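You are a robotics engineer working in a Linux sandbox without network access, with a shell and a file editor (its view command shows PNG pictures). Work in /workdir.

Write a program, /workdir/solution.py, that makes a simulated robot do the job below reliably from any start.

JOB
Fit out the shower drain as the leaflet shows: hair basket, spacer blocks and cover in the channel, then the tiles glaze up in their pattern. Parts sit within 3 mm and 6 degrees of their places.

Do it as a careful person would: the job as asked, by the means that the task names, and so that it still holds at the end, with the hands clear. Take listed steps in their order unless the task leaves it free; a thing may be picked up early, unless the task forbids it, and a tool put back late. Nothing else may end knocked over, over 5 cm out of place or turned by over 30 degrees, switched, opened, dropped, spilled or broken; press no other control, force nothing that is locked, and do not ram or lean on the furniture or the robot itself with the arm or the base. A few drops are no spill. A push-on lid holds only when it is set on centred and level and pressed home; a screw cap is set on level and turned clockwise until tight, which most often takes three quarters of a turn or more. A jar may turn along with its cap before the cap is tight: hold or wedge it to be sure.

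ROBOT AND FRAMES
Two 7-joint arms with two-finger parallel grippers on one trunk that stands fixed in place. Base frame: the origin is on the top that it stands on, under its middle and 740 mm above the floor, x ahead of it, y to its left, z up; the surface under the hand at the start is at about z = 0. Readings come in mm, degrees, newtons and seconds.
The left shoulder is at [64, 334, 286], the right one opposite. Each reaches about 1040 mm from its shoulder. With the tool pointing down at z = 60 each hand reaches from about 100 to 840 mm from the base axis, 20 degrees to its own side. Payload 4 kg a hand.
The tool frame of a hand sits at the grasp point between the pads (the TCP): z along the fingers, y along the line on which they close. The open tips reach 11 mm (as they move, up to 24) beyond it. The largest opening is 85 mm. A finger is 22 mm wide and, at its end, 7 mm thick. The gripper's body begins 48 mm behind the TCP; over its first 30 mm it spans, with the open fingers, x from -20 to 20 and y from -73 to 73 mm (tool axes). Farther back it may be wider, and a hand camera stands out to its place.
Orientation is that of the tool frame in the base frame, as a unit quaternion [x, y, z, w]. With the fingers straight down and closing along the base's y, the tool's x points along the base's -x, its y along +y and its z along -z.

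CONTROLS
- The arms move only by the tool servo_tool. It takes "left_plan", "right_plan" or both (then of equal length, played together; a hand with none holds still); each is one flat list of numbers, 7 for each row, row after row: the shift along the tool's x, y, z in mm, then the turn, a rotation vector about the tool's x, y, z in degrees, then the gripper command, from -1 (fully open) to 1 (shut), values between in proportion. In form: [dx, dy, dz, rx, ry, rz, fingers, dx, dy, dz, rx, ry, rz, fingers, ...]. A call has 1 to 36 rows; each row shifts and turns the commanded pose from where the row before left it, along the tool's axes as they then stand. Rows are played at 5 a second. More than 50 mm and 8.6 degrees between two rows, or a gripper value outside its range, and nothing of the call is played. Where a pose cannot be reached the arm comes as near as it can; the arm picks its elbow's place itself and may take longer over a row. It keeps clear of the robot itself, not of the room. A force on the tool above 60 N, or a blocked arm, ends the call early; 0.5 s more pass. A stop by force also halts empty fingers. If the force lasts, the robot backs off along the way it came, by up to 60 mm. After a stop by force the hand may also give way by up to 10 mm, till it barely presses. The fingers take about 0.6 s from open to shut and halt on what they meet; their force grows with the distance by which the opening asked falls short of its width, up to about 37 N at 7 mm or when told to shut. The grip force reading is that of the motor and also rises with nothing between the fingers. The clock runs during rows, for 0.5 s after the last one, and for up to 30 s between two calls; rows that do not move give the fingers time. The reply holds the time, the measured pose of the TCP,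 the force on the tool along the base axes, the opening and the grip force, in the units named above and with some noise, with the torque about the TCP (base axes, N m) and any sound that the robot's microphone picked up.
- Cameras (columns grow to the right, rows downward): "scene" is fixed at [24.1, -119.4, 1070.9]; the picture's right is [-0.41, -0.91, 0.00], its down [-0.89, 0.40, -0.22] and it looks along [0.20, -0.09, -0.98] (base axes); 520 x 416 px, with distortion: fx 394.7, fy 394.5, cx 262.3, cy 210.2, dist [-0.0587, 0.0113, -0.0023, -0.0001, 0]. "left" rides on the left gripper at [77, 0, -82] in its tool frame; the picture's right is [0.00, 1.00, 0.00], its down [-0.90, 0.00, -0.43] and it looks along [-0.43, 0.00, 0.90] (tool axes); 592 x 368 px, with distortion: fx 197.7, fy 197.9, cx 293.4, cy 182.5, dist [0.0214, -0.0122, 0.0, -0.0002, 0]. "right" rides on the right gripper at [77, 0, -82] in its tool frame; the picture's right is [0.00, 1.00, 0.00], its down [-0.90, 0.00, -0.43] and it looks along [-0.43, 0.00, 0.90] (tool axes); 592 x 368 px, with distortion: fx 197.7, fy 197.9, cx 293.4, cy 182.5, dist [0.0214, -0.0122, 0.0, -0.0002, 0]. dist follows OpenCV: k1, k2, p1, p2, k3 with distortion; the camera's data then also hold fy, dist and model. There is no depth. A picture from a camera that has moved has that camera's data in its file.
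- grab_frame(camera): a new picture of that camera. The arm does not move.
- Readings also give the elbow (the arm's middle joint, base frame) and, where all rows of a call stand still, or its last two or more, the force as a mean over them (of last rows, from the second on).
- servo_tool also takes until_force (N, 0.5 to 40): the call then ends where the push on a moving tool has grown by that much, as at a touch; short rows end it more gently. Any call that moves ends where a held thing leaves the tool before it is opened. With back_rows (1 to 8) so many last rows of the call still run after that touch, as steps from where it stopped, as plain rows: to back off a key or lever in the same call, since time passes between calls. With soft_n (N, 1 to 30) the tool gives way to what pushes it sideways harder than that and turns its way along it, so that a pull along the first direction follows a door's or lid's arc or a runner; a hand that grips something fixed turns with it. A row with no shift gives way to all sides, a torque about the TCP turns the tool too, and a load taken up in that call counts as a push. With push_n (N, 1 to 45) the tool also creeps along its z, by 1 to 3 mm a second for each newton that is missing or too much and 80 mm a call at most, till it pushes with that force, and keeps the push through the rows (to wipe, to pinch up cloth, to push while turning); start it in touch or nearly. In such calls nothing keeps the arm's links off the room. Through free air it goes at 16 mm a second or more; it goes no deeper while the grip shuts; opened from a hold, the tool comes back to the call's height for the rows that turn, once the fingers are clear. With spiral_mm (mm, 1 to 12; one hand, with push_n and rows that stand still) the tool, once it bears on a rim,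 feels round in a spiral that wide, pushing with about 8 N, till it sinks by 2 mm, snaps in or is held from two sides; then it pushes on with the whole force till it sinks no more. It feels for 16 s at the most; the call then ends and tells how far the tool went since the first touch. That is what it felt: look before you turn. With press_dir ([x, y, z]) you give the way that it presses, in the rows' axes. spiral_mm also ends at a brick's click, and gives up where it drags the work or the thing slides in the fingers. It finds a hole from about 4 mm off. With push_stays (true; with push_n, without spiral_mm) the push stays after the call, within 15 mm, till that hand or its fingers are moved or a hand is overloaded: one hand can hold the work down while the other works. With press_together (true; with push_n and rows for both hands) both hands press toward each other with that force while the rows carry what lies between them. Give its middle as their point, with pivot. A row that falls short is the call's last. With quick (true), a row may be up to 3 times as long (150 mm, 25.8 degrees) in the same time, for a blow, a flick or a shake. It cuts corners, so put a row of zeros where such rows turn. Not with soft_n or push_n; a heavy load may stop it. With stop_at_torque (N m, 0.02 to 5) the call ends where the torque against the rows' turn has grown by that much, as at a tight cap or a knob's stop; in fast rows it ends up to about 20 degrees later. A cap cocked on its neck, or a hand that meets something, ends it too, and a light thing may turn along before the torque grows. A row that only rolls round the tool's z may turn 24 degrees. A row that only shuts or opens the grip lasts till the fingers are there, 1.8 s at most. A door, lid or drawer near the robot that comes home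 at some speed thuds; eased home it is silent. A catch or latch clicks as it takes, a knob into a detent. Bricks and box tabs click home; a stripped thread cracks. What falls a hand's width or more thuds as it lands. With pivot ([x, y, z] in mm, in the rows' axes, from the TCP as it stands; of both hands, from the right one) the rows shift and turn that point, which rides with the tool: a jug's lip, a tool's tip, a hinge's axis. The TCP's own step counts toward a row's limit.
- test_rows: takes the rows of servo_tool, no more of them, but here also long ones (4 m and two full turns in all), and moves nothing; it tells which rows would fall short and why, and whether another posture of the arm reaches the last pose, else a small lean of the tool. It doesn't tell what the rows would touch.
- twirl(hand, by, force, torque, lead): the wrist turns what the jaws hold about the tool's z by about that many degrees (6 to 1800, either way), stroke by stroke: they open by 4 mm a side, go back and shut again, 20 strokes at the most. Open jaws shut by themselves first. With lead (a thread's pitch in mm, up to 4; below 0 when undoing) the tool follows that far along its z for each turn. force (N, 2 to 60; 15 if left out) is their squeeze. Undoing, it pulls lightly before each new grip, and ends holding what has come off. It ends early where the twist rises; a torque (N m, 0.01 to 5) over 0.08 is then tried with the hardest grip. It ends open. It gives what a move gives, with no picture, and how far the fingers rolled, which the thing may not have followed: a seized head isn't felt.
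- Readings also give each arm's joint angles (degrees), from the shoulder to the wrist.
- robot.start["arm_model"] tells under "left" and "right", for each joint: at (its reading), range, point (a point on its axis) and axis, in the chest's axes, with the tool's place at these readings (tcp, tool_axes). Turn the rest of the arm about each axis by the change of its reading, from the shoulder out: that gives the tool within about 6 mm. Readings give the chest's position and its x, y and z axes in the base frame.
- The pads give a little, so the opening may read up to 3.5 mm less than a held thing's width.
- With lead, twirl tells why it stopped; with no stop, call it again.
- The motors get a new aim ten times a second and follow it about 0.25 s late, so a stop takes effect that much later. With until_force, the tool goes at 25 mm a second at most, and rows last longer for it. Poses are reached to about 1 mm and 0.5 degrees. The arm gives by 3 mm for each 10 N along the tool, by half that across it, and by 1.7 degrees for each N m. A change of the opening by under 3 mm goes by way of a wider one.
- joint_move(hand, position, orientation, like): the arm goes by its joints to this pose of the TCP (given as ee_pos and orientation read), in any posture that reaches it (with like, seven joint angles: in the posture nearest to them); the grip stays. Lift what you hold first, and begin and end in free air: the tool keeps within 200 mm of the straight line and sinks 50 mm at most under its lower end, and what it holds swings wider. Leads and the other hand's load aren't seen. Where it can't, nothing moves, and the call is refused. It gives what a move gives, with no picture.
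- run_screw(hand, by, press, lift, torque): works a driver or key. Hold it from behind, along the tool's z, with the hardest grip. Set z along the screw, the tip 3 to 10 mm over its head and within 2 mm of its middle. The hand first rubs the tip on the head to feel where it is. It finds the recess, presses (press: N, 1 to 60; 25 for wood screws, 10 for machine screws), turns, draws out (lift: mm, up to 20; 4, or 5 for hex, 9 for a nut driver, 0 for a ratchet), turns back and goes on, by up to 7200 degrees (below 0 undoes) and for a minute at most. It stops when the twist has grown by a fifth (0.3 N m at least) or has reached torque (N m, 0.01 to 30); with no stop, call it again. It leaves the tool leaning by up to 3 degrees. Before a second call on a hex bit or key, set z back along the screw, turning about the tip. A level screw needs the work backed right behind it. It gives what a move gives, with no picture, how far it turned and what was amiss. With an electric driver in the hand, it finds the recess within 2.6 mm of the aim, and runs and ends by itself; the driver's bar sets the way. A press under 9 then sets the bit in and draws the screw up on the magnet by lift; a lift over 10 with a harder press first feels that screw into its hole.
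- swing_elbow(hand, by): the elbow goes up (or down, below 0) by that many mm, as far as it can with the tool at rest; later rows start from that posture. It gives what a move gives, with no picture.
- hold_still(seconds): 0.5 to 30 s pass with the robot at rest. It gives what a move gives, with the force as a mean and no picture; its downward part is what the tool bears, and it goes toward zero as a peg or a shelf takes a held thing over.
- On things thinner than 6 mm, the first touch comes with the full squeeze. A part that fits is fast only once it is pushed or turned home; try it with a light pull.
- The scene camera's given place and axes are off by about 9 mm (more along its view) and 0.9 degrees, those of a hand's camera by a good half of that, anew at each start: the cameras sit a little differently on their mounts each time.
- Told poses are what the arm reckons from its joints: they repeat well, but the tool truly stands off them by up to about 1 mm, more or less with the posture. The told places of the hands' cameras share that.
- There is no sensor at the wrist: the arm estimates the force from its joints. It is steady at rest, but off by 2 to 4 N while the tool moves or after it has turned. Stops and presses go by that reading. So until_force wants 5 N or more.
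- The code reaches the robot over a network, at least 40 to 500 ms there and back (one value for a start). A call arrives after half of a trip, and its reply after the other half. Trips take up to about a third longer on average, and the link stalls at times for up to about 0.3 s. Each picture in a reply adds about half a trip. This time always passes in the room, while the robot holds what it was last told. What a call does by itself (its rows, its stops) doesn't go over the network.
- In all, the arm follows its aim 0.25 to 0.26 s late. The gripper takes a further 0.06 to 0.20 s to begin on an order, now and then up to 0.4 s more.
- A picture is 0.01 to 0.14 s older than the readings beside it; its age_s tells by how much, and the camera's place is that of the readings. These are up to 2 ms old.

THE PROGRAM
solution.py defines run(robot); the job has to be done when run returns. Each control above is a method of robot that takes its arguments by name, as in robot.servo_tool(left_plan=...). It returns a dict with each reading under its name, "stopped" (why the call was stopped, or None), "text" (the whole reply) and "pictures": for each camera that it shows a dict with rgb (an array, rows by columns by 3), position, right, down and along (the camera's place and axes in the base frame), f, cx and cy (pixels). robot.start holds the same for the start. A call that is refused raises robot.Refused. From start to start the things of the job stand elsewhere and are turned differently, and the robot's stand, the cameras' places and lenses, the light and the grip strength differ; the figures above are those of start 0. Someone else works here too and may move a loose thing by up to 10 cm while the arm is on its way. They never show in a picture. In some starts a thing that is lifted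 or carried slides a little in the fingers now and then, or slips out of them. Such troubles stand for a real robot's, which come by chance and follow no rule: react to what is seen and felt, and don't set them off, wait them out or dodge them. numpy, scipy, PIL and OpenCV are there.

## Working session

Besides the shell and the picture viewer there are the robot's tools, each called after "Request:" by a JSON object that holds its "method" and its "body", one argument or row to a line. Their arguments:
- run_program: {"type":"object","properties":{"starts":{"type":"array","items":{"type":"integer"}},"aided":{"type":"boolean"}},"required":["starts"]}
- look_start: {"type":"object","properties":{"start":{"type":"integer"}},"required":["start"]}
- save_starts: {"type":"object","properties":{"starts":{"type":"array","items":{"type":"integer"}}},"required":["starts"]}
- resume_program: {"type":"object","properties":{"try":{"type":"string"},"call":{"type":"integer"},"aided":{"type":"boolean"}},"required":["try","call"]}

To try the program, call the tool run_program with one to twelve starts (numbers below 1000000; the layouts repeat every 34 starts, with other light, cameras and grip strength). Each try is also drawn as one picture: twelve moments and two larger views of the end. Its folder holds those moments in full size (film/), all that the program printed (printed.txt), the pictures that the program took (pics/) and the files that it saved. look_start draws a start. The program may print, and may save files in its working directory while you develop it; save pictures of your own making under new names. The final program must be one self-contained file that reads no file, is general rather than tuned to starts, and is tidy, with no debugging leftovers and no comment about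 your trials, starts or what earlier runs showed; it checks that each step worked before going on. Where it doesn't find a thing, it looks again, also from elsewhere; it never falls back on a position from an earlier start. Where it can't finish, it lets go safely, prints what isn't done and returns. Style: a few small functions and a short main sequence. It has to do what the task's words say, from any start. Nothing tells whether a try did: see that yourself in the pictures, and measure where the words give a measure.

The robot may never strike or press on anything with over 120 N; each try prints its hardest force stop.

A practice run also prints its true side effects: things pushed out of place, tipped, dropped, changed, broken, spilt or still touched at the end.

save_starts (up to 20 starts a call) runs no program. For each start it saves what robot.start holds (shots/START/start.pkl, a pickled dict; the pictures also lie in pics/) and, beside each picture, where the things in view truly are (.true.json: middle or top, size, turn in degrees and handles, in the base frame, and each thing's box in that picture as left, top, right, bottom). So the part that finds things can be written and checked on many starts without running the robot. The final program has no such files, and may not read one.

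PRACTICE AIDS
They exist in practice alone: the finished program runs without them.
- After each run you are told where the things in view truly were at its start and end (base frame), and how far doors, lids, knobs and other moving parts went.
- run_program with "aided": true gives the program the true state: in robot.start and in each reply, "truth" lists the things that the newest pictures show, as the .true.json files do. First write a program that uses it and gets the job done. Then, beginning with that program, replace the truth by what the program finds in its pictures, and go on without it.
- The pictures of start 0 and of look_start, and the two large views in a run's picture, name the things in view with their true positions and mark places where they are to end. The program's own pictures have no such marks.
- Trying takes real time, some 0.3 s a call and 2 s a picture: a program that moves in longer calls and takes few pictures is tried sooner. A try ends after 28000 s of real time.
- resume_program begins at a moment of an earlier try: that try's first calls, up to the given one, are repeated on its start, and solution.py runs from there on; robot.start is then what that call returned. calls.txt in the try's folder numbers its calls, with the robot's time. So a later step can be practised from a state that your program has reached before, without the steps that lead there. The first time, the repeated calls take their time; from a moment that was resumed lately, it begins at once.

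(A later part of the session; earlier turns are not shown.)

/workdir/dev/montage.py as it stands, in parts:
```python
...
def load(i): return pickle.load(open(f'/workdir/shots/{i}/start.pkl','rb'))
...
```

View /workdir/dev/m0.png

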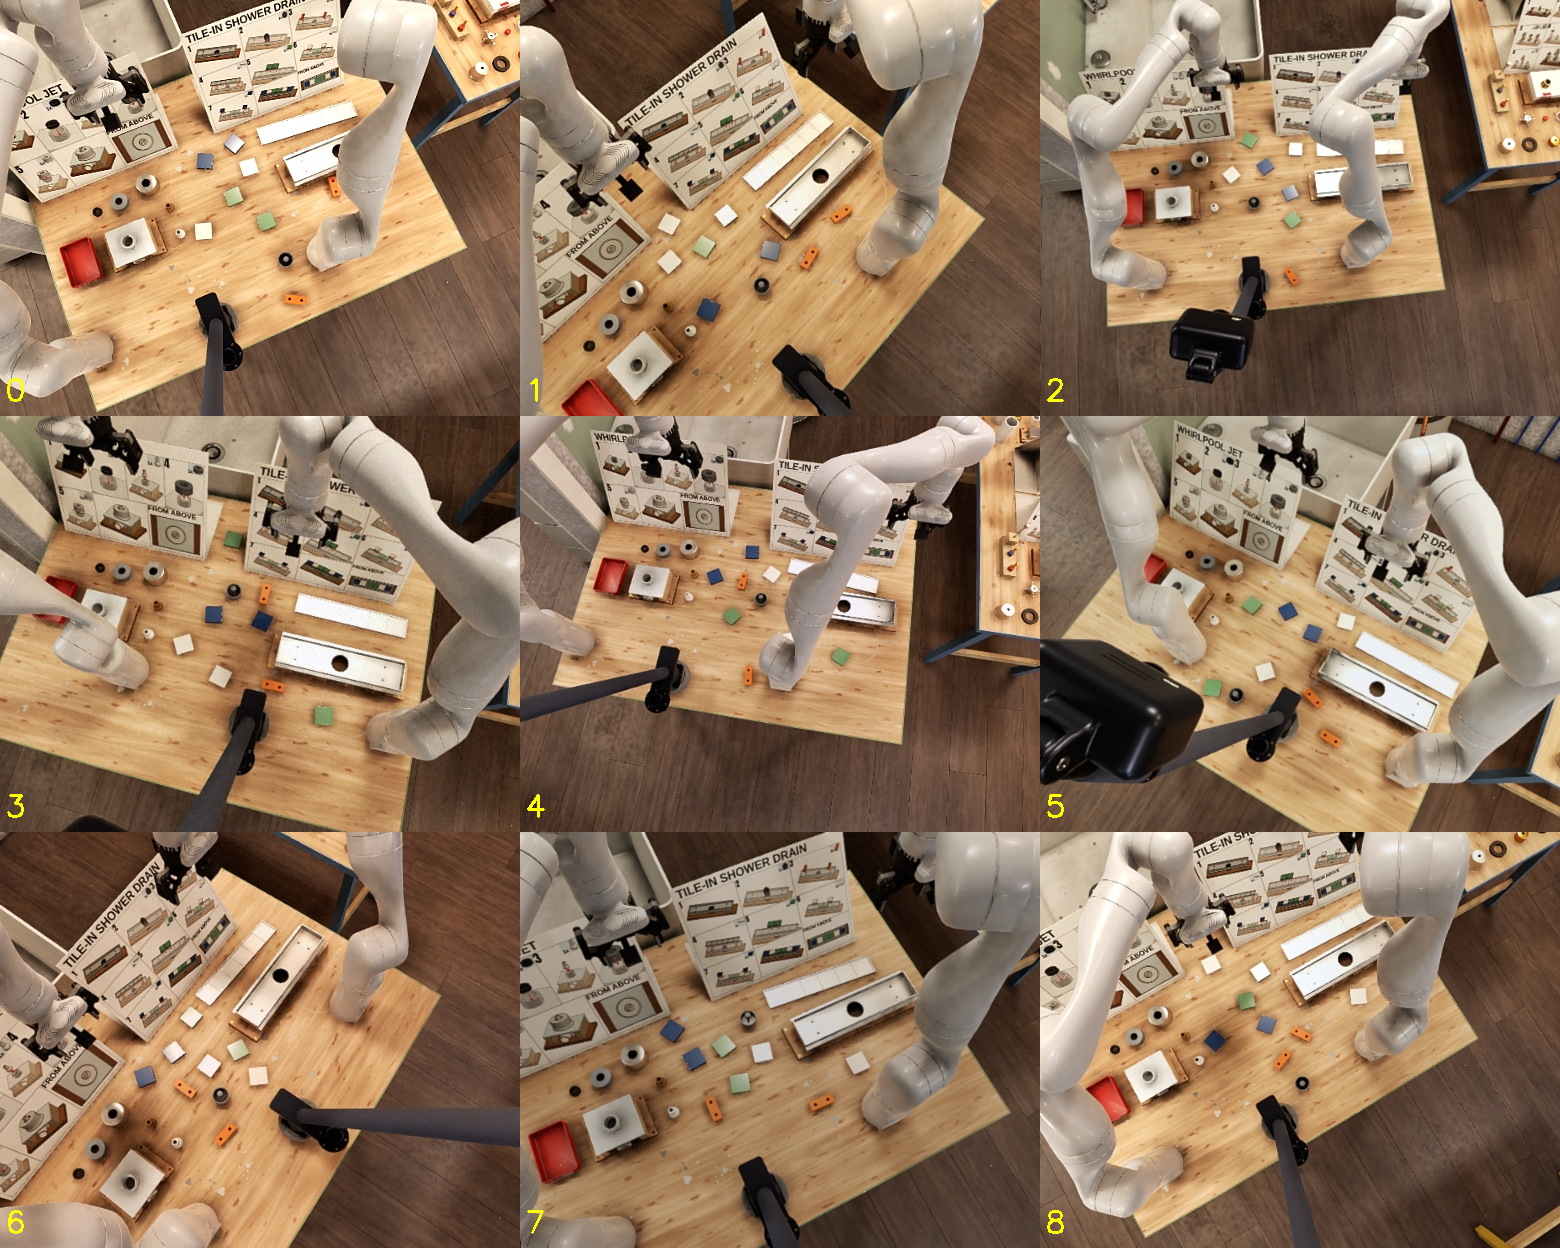

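View /workdir/dev/m9.png

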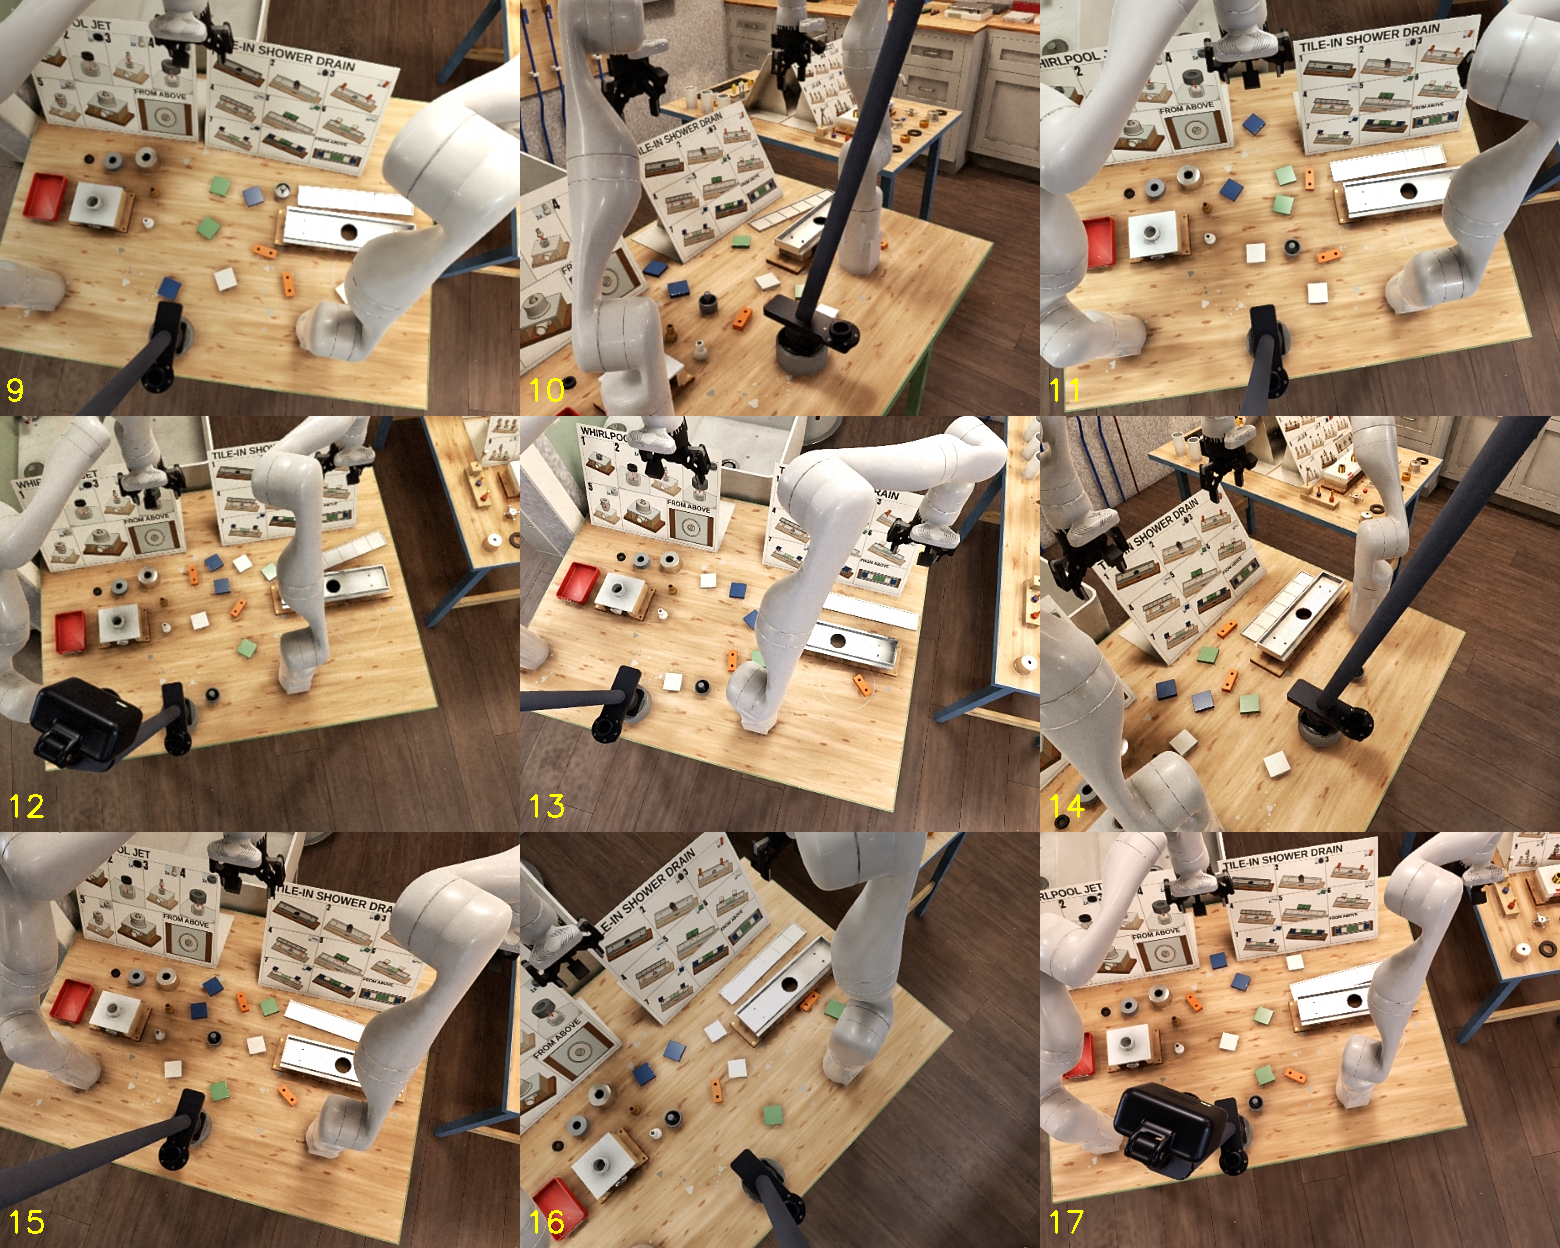

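View /workdir/dev/m18.png

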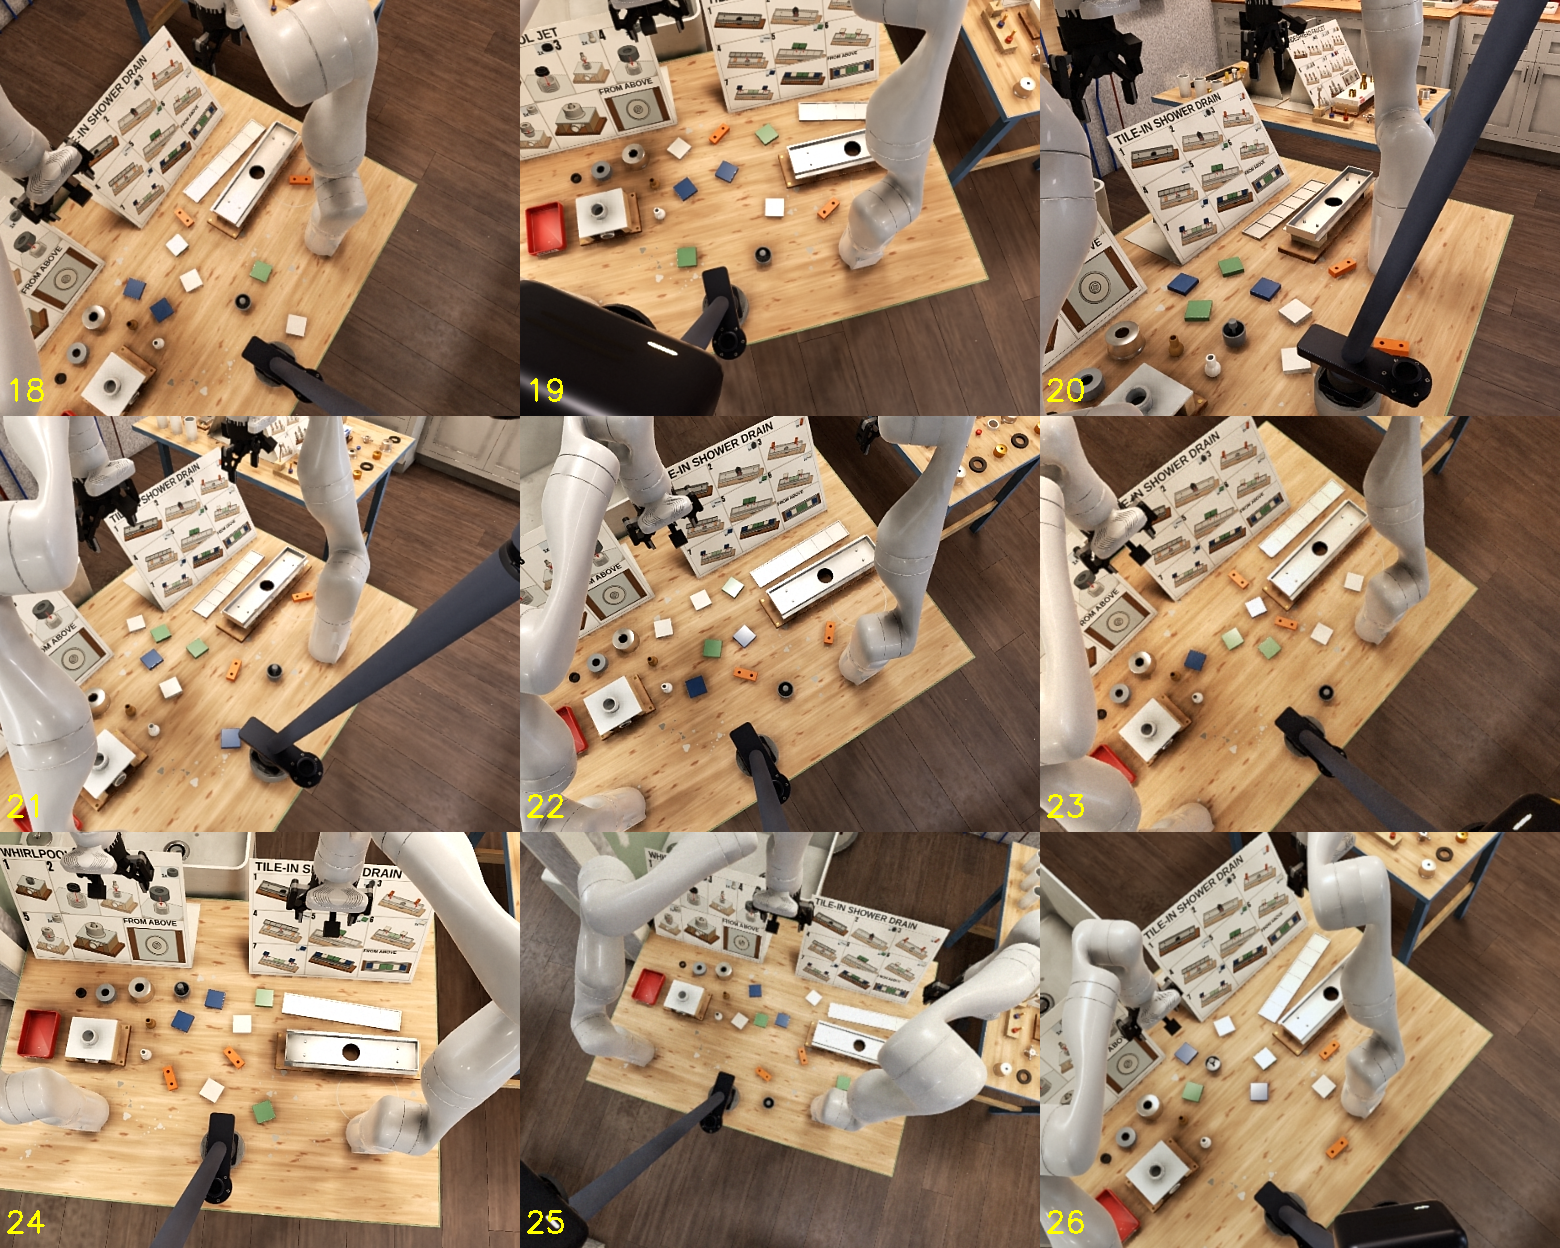

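Request:
{"method": "look_start", "body": {
  "start": 3
}}

```text
t: 0.0
left_ee_pos: [400.5, 367.9, 370.7]
left_orientation: [-0.001, 1.0, 0.0, 0.001]
left_wrist_force: [0.0, 0.0, 0.0]
left_torque: [0.0, 0.0, 0.0]
left_opening: 85.3
left_grip_force: 0.1
left_joint angles: [105.4, -28.1, 78.9, 92.3, 27.6, 93.1, 153.6]
left_elbow: [122.1, 513.0, 660.0]
right_ee_pos: [375.7, -16.6, 285.4]
right_orientation: [-0.001, 1.0, -0.001, 0.0]
right_wrist_force: [0.0, 0.0, 0.0]
right_torque: [0.0, 0.0, 0.0]
right_opening: 85.3
right_grip_force: 0.2
right_joint angles: [42.8, 20.0, -2.6, 86.1, 0.9, 74.0, 134.6]
right_elbow: [168.9, -237.1, 681.0]
chest position: [-0.0, 0.0, 285.5]
chest axes: [[1.0, -0.0004, 0.0], [0.0004, 1.0, 0.0], [0.0, 0.0, 1.0]]
pictures: runs/003_start3/pics/000_scene.png, runs/003_start3/pics/000_right.png, runs/003_start3/pics/000_left.png
```

```bash
cd /workdir; python3 -c "
import cv2
im=cv2.imread('runs/003_start3/pics/000_scene.png'); cv2.imwrite('dev/v.png',cv2.resize(im,None,fx=2.5,fy=2.5,interpolation=cv2.INTER_CUBIC))"; ls runs/003_start3 runs/003_start3/pics
```

```text
runs/003_start3:
pics

runs/003_start3/pics:
000_left.json
000_left.png
000_right.json
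000_right.png
000_scene.json
000_scene.png
```

View /workdir/dev/v.png

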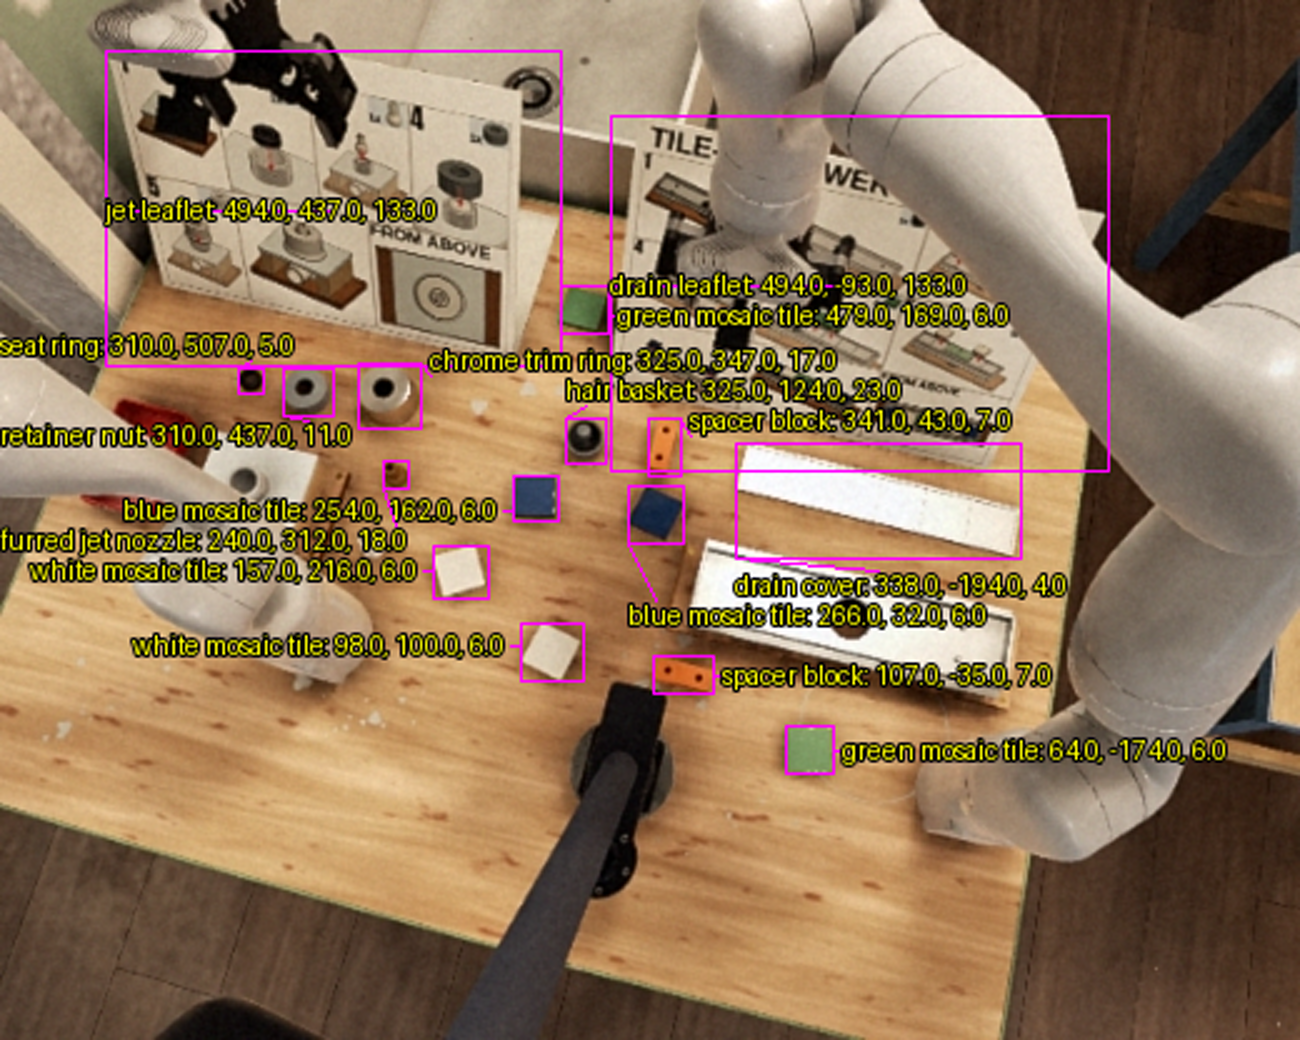

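```bash
cd /workdir; cat > dev/base.py <<'E'
import numpy as np, cv2, pickle, time
from scipy.spatial.transform import Rotation as Rot

def down(yaw=0.0, pitch=0.0):
    """yaw 0: start orientation; pitch>0: fingers point away from the camera side."""
    return Rot.from_euler('z',yaw,degrees=True).as_matrix() @ Rot.from_euler('y',-pitch,degrees=True).as_matrix() @ np.diag([-1.,1,-1])

class Bot:
    def __init__(s, robot):
        s.r=robot; s.last=robot.start; s.grip={'left':-1,'right':-1}; s.log=[]
    def pose(s,h):
        return np.array(s.last[h+'_ee_pos'],float), Rot.from_quat(s.last[h+'_orientation']).as_matrix()
    def rows(s,h,p,R,g,step=40,turn=8):
        p0,R0=s.pose(h); p=np.array(p,float)
        rv=Rot.from_matrix(R0.T@R).as_rotvec()
        n=max(1,int(np.ceil(max(np.linalg.norm(p-p0)/step,np.degrees(np.linalg.norm(rv))/turn))))
        out=[]
        for i in range(n):
            Ri=R0@Rot.from_rotvec(rv*i/n).as_matrix()
            out.append(list(Ri.T@(p-p0)/n)+list(np.degrees(rv)/n)+[g])
        return out
    def move(s,h,p,R=None,g=None,step=40,turn=8,still=1,**kw):
        if g is not None: s.grip[h]=g
        if R is None: R=s.pose(h)[1]
        rows=s.rows(h,p,R,s.grip[h],step,turn)+[[0]*6+[s.grip[h]]]*still
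        for k in range(0,len(rows),36):
            s.last=s.r.servo_tool(**{h+'_plan':[float(x) for r in rows[k:k+36] for x in r]},**kw)
            if s.last['stopped']: break
        s.show(h,p)
        return s.last
    def show(s,h,p=None):
        l=s.last
        print(h,'aim',None if p is None else np.round(p,1),'at',l[h+'_ee_pos'],l[h+'_orientation'],'F',l[h+'_wrist_force'],'open',l[h+'_opening'],l[h+'_grip_force'],'q',l[h+'_joint angles'],'stop',l['stopped'],'t',l['t'],list(l.get('pictures',{})))
    def snap(s,cam,name=None):
        r=s.r.grab_frame(camera=cam)
        pic=r['pictures'][cam]
        s.log.append((name,cam,pic,{k:v for k,v in s.last.items() if k!='pictures'},r.get('truth')))
        pickle.dump(s.log,open('log.pkl','wb'))
        return pic
E
cat dev/base.py > solution.py; cat >> solution.py <<'E'

def run(robot):
    b=Bot(robot)
    b.move('left',[400,250,380],down(0))
    print(b.last['text'])
    b.move('right',[300,-250,330],down(0))
    r=robot.grab_frame(camera='scene'); print(r.keys(), r['text'])
    b.move('right',[290,-93,260],down(0,30)); b.snap('right','leaf')
    b.move('right',[360,-93,230],down(0,30)); b.snap('right','leaf')
    for y in (30,-93,-210):
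        for x,z in ((410,215),(370,130)):
            b.move('right',[x,y,z],down(0,35)); b.snap('right','leaf')
    b.move('right',[300,-170,200],down(0,0)); b.snap('right','chan')
    b.move('right',[250,-170,120],down(0,-15)); b.snap('right','chan')
    b.move('right',[240,-60,100],down(0,0)); b.snap('right','chan')
    b.move('right',[240,-270,100],down(0,0)); b.snap('right','chan')
    b.move('right',[330,-194,70],down(0,0)); b.snap('right','cover')
    b.move('right',[300,-70,70],down(0,10)); b.snap('right','cover')
    b.move('right',[300,100,120],down(0,0)); b.snap('right','basket')
    b.move('right',[280,120,80],down(0,20)); b.snap('right','basket')
    b.move('right',[310,43,60],down(0,10)); b.snap('right','spacer')
    b.move('right',[280,0,200],down(0,0)); b.snap('scene','scene')
E
```

```text
(no output)
```

Request:
{"method": "run_program", "body": {
  "starts": [3],
  "aided": true
}}

```text
start 3: the program ran to its end; ended at 42 s after 39 calls; force stops 0; side effects: none; picture: runs/004_start3/film.png
truly, at the start (base frame, mm): hair basket middle [325.0, 124.0, 23.0], turned 60.0 degrees; spacer block middle [107.0, -35.0, 7.0], turned -180.0 degrees; spacer block middle [341.0, 43.0, 7.0], turned 91.0 degrees; drain cover middle [338.0, -194.0, 4.0], turned -91.0 degrees; blue mosaic tile middle [254.0, 162.0, 6.0], turned -77.0 degrees; white mosaic tile middle [98.0, 100.0, 6.0], turned 78.0 degrees; green mosaic tile middle [479.0, 169.0, 6.0], turned 178.0 degrees; green mosaic tile middle [64.0, -174.0, 6.0], turned 12.0 degrees; white mosaic tile middle [157.0, 216.0, 6.0], turned 121.0 degrees; blue mosaic tile middle [266.0, 32.0, 6.0], turned -13.0 degrees; drain leaflet middle [494.0, -93.0, 133.0], turned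 -90.0 degrees; jet leaflet middle [494.0, 437.0, 133.0], turned -90.0 degrees; chrome trim ring middle [325.0, 347.0, 17.0], turned -90.0 degrees; retainer nut middle [310.0, 437.0, 11.0], turned -90.0 degrees; furred jet nozzle middle [240.0, 312.0, 18.0], turned -90.0 degrees; seat ring middle [310.0, 507.0, 5.0], turned -90.0 degrees
truly, at the end (base frame, mm): hair basket middle [325.0, 124.0, 23.0], turned 60.0 degrees; spacer block middle [107.0, -35.0, 7.0], turned -180.0 degrees; spacer block middle [341.0, 43.0, 7.0], turned 91.0 degrees; drain cover middle [286.0, -239.0, 4.0], turned -90.0 degrees; blue mosaic tile middle [254.0, 162.0, 6.0], turned -77.0 degrees; white mosaic tile middle [98.0, 100.0, 6.0], turned 78.0 degrees; green mosaic tile middle [479.0, 169.0, 6.0], turned 178.0 degrees; green mosaic tile middle [64.0, -174.0, 6.0], turned 12.0 degrees; white mosaic tile middle [157.0, 216.0, 6.0], turned 121.0 degrees; blue mosaic tile middle [266.0, 32.0, 6.0], turned -13.0 degrees; drain leaflet middle [494.0, -93.0, 133.0], turned -90.0 degrees; jet leaflet middle [494.0, 437.0, 133.0], turned -90.0 degrees; furred jet nozzle middle [240.0, 312.0, 18.0], turned -90.0 degrees; chrome trim ring middle [325.0, 347.0, 17.0], turned -90.0 degrees; white jet nozzle middle [160.0, 312.0, 18.0], turned -90.0 degrees; retainer nut middle [310.0, 437.0, 11.0], turned -90.0 degrees
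 12.2 []
right aim [410 -93 215] at [410.6, -92.9, 215.6] [-0.001, 0.953, 0.001, 0.302] F [0.0, 0.7, 0.1] open 85.3 0.1 q [33.9, 12.3, -23.0, 125.7, 61.5, 38.1, 76.0] stop None t 14.2 []
right aim [370 -93 130] at [369.7, -92.3, 129.1] [-0.002, 0.953, 0.001, 0.302] F [0.0, 1.1, -0.2] open 85.3 0.1 q [46.5, 23.5, -18.0, 136.4, 87.7, 37.5, 37.7] stop None t 16.1 []
right aim [ 410 -210  215] at [410.0, -209.9, 215.2] [0.002, 0.954, -0.001, 0.299] F [0.9, -0.1, -0.6] open 85.3 0.0 q [13.8, 1.4, -21.0, 137.6, 60.9, 22.4, 91.4] stop None t 18.5 []
right aim [ 370 -210  130] at [389.7, -209.9, 170.9] [0.002, 0.954, -0.001, 0.299] F [0.0, 0.0, 0.0] open 85.3 0.0 q [9.2, 8.8, -31.9, 144.8, 91.9, 26.1, 54.8] stop None t 20.4 []
right aim [ 300 -170  200] at [300.2, -170.3, 200.2] [-0.001, 1.0, 0.0, 0.003] F [0.3, 0.0, -0.8] open 85.3 0.0 q [-15.2, 11.3, -55.5, 121.5, 12.0, 52.5, 133.0] stop None t 23.4 []
right aim [ 250 -170  120] at [248.3, -169.7, 119.9] [0.0, 0.991, 0.0, -0.132] F [0.0, -0.3, -0.7] open 85.3 0.0 q [-6.9, 28.8, -50.0, 126.0, 15.9, 47.6, 126.3] stop None t 25.2 []
right aim [240 -60 100] at [240.3, -60.0, 100.1] [-0.001, 1.0, 0.001, 0.0] F [1.1, -0.4, -0.6] open 85.3 0.2 q [27.1, 27.5, -38.3, 124.9, 28.8, 36.4, 94.3] stop None t 27.1 []
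right aim [ 240 -270  100] at [240.2, -242.3, 100.2] [0.002, 1.0, 0.002, 0.0] F [0.0, -0.2, 0.2] open 85.3 0.2 q [-22.0, 20.2, -58.3, 145.1, 37.0, 29.0, 111.9] stop None t 29.8 []
right aim [ 330 -194   70] at [329.5, -193.2, 69.7] [-0.003, 1.0, -0.001, -0.001] F [0.4, -0.1, 0.3] open 85.3 0.0 q [-7.3, 33.9, -46.2, 130.3, 46.2, 33.9, 105.7] stop None t 31.6 []
right aim [300 -70  70] at [300.7, -70.3, 70.0] [0.001, 0.996, -0.001, 0.086] F [0.9, 0.3, -0.8] open 85.3 0.2 q [27.6, 32.3, -35.7, 127.6, 56.1, 32.6, 71.8] stop None t 33.6 []
right aim [300 100 120] at [300.3, 100.3, 119.8] [0.0, 1.0, 0.0, 0.002] F [0.2, 1.6, -0.9] open 85.3 0.0 q [33.7, 45.2, -46.6, 91.6, 37.0, 59.6, 88.7] stop None t 35.8 []
right aim [280 120  80] at [280.0, 119.3, 80.4] [0.0, 0.985, 0.001, 0.172] F [0.6, 0.5, 0.8] open 85.3 0.0 q [55.3, 43.5, -31.5, 100.8, 55.9, 51.7, 60.7] stop None t 37.6 []
right aim [310  43  60] at [309.7, 43.5, 60.9] [0.002, 0.996, 0.001, 0.089] F [0.9, 0.8, -0.1] open 85.3 0.1 q [38.3, 41.9, -35.8, 109.5, 51.9, 42.7, 72.4] stop None t 39.4 []
right aim [280   0 200] at [280.2, 0.0, 199.8] [0.001, 1.0, 0.0, 0.0] F [1.5, -0.5, -0.3] open 85.3 0.0 q [17.9, 29.0, -55.2, 103.7, 26.9, 61.6, 97.0] stop None t 41.5 []
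```

```bash
cd /workdir; ls runs/004_start3 runs/004_start3/pics | head -70; head -c 3500 runs/004_start3/printed.txt; cat > dev/view.py <<'E'
import pickle,sys,cv2,numpy as np
def sheet(ims,cols,name='/workdir/dev/v.png',s=1):
    ims=[cv2.resize(i,None,fx=s,fy=s,interpolation=cv2.INTER_CUBIC) if s!=1 else i for i in ims]
    h=max(i.shape[0] for i in ims); w=max(i.shape[1] for i in ims)
    rows=(len(ims)+cols-1)//cols
    o=np.zeros((rows*h,cols*w,3),np.uint8)
    for k,i in enumerate(ims):
        if i.ndim==2: i=np.dstack([i]*3)
        o[k//cols*h:k//cols*h+i.shape[0],k%cols*w:k%cols*w+i.shape[1]]=i
    cv2.imwrite(name,o[:,:,::-1])
E
python3 - <<'E'
import sys; sys.path.insert(0,'/workdir/dev')
from view import *
L=pickle.load(open('/workdir/runs/004_start3/log.pkl','rb'))
sheet([l[2]['rgb'][::-1,::-1] for l in L[:8]][1:7],2,s=1.6)
sheet([l[2]['rgb'][::-1,::-1] for l in L[8:]],3,'/workdir/dev/v2.png')
E
```

```text
runs/004_start3:
calls.txt
film
film.png
log.pkl
pics
printed.txt
solution.py

runs/004_start3/pics:
000_left.json
000_left.png
000_right.json
000_right.png
000_scene.json
000_scene.png
003_scene.json
003_scene.png
005_right.json
005_right.png
007_right.json
007_right.png
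010_right.json
010_right.png
012_right.json
012_right.png
014_right.json
014_right.png
017_right.json
017_right.png
019_right.json
019_right.png
021_right.json
021_right.png
024_right.json
024_right.png
026_right.json
026_right.png
028_right.json
028_right.png
031_right.json
031_right.png
033_right.json
033_right.png
035_right.json
035_right.png
038_right.json
038_right.png
040_right.json
040_right.png
042_right.json
042_right.png
045_scene.json
045_scene.png
left aim [400 250 380] at [399.2, 250.3, 379.9] [0.0, 1.0, 0.001, 0.001] F [0.4, 0.5, 2.8] open 85.3 0.1 q [124.4, -21.3, 86.9, 89.9, 21.4, 91.2, 142.7] stop None t 1.5 []
t: 1.5
left_ee_pos: [399.2, 250.3, 379.9]
left_orientation: [0.0, 1.0, 0.001, 0.001]
left_wrist_force: [0.4, 0.5, 2.8]
left_torque: [-0.04, 0.18, -0.14]
left_opening: 85.3
left_grip_force: 0.1
left_joint angles: [124.4, -21.3, 86.9, 89.9, 21.4, 91.2, 142.7]
left_elbow: [151.7, 445.1, 679.9]
right_ee_pos: [375.7, -16.7, 285.4]
right_orientation: [-0.001, 1.0, -0.001, 0.0]
right_wrist_force: [-0.8, 0.0, 1.0]
right_torque: [-0.05, -0.11, 0.01]
right_opening: 85.3
right_grip_force: 0.0
right_joint angles: [42.8, 19.9, -2.6, 86.1, 0.9, 74.0, 134.6]
right_elbow: [168.9, -237.1, 681.0]
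left joints allow a turn about the tool's z of: [70.0, -340.0]
chest position: [-0.0, 0.0, 285.5]
chest axes: [[1.0, -0.0001, 0.0], [0.0001, 1.0, 0.0], [0.0, 0.0, 1.0]]
right aim [ 300 -250  330] at [299.4, -249.7, 329.7] [-0.001, 1.0, 0.0, 0.0] F [1.1, 0.9, 1.4] open 85.3 0.0 q [25.4, -7.7, 6.0, 109.4, 0.8, 78.3, 160.5] stop None t 3.8 []
dict_keys(['stopped', 'text', 'taken', 'truth', 'pictures']) taken
right aim [290 -93 260] at [290.4, -92.7, 259.8] [0.001, 0.966, -0.002, 0.258] F [1.0, -0.3, -0.6] open 85.3 0.0 q [37.9, -0.3, -33.4, 124.8, 36.9, 51.7, 86.1] stop None t 6.5 []
right aim [360 -93 230] at [360.3, -93.7, 230.0] [-0.001, 0.966, 0.002, 0.259] F [0.7, 0.5, 0.1] open 85.3 0.0 q [32.5, 6.9, -27.8, 125.0, 45.8, 42.0, 87.4] stop None t 8.1 []
right aim [410  30 215] at [410.4, 30.6, 215.7] [0.003, 0.954, -0.002, 0.3] F [1.4, 0.0, -0.2] open 85.3 0.1 q [45.3, 25.3, -26.0, 107.1, 58.9, 52.7, 72.9] stop None t 10.2 []
right aim [370  30 130] at [370.2, 29.0, 129.5] [-0.001, 0.954, 0.0, 0.301] F [-0.4, 1.1, 1.5] open 85.3 0.0 q [53.8, 32.8, -21.8, 116.3, 72.0, 47.4, 50.4] stop None t 12.2 []
right aim [410 -93 215] at [410.6, -92.9, 215.6] [-0.001, 0.953, 0.001, 0.302] F [0.0, 0.7, 0.1] open 85.3 0.1 q [33.9, 12.3, -23.0, 125.7, 61.5, 38.1, 76.0] stop None t 14.2 []
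right aim [370 -93 130] at [369.7, -92.3, 129.1] [-0.002, 0.953, 0.001, 0.302] F [0.0, 1.1, -0.2] open 85.3 0.1 q [46.5, 23.5, -18.0, 136.4, 87.7, 37.5, 37.7] stop None t 16.1 []
right aim [ 410 -210  215] at [410.0, -209.9, 215.2] [0.002, 0.954, -0.001, 0.299] F [0.9, -0.1, -0.6] open 85.3 0.0 q [13.8, 1.4, -21.0, 137.6, 60.9, 22.4, 91.4] stop None t 18.5 []
right aim [ 370 -210  130] at [389.7, -209.9, 170.9] [0.002, 0.954, -0.001, 0.299] F [0.0, 0.0, 0.0] open 85.3 0.0 q [9.2, 8.8, -31.9, 144.8, 91.9, 26.1, 54.8] stop None t 20.4 []
right aim [ 300 -170  200] at [300.2, -170.3, 200.2] [-0.001, 1.0, 0.0, 0.003] F [0.3, 0.0, -0.8] open 85.3 0.0 q [-15.2, 11.3, -55.5, 121.5, 12.0, 52.5, 133.0] stop None t 23.4 []
right aim [ 250 -170  120] at [248.3, -169.7, 119.9] [0.0, 0.991, 0.0, -0.132] F [0.0, -0.3, -0.7] open 85.3 0.0 q [-6.9, 28.8, -50.0, 126.0, 15.9, 47.6, 126.3] stop None t 25.2 []
right aim [240 -60 100] at [240.3, -60.0, 100.1] [-0.001, 1.0, 0.001, 0.0] F [1.1, -0.4, -0.6] open 85.3 0.2 q [27.1, 27.5, -38.3, 124.9, 28.8, 36.4, 94.3] stop None t 27.1 []
right aim [ 240 -270  100] at [240.2, -242.3, 100.2] [0.002, 1.0, 0.002, 0.0] F [0.0, -0.2, 0.2] open 85.3 0.2 q [-22.0, 20.2, -58.3, 145.1, 37.0, 29.0, 111.9] stop None t 29.8 []
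right aim [ 330 -194   70] at [329.5, -193.2, 69.7] [-0.003, 1.0, -0.001, -0.001] F [0.4, -0.1, 0.3] open 85.3 0.0 q [-7.3, 33.9, -46.2, 130.3, 46.2, 33.9, 105.7] stop None t 31.6 []
right
```

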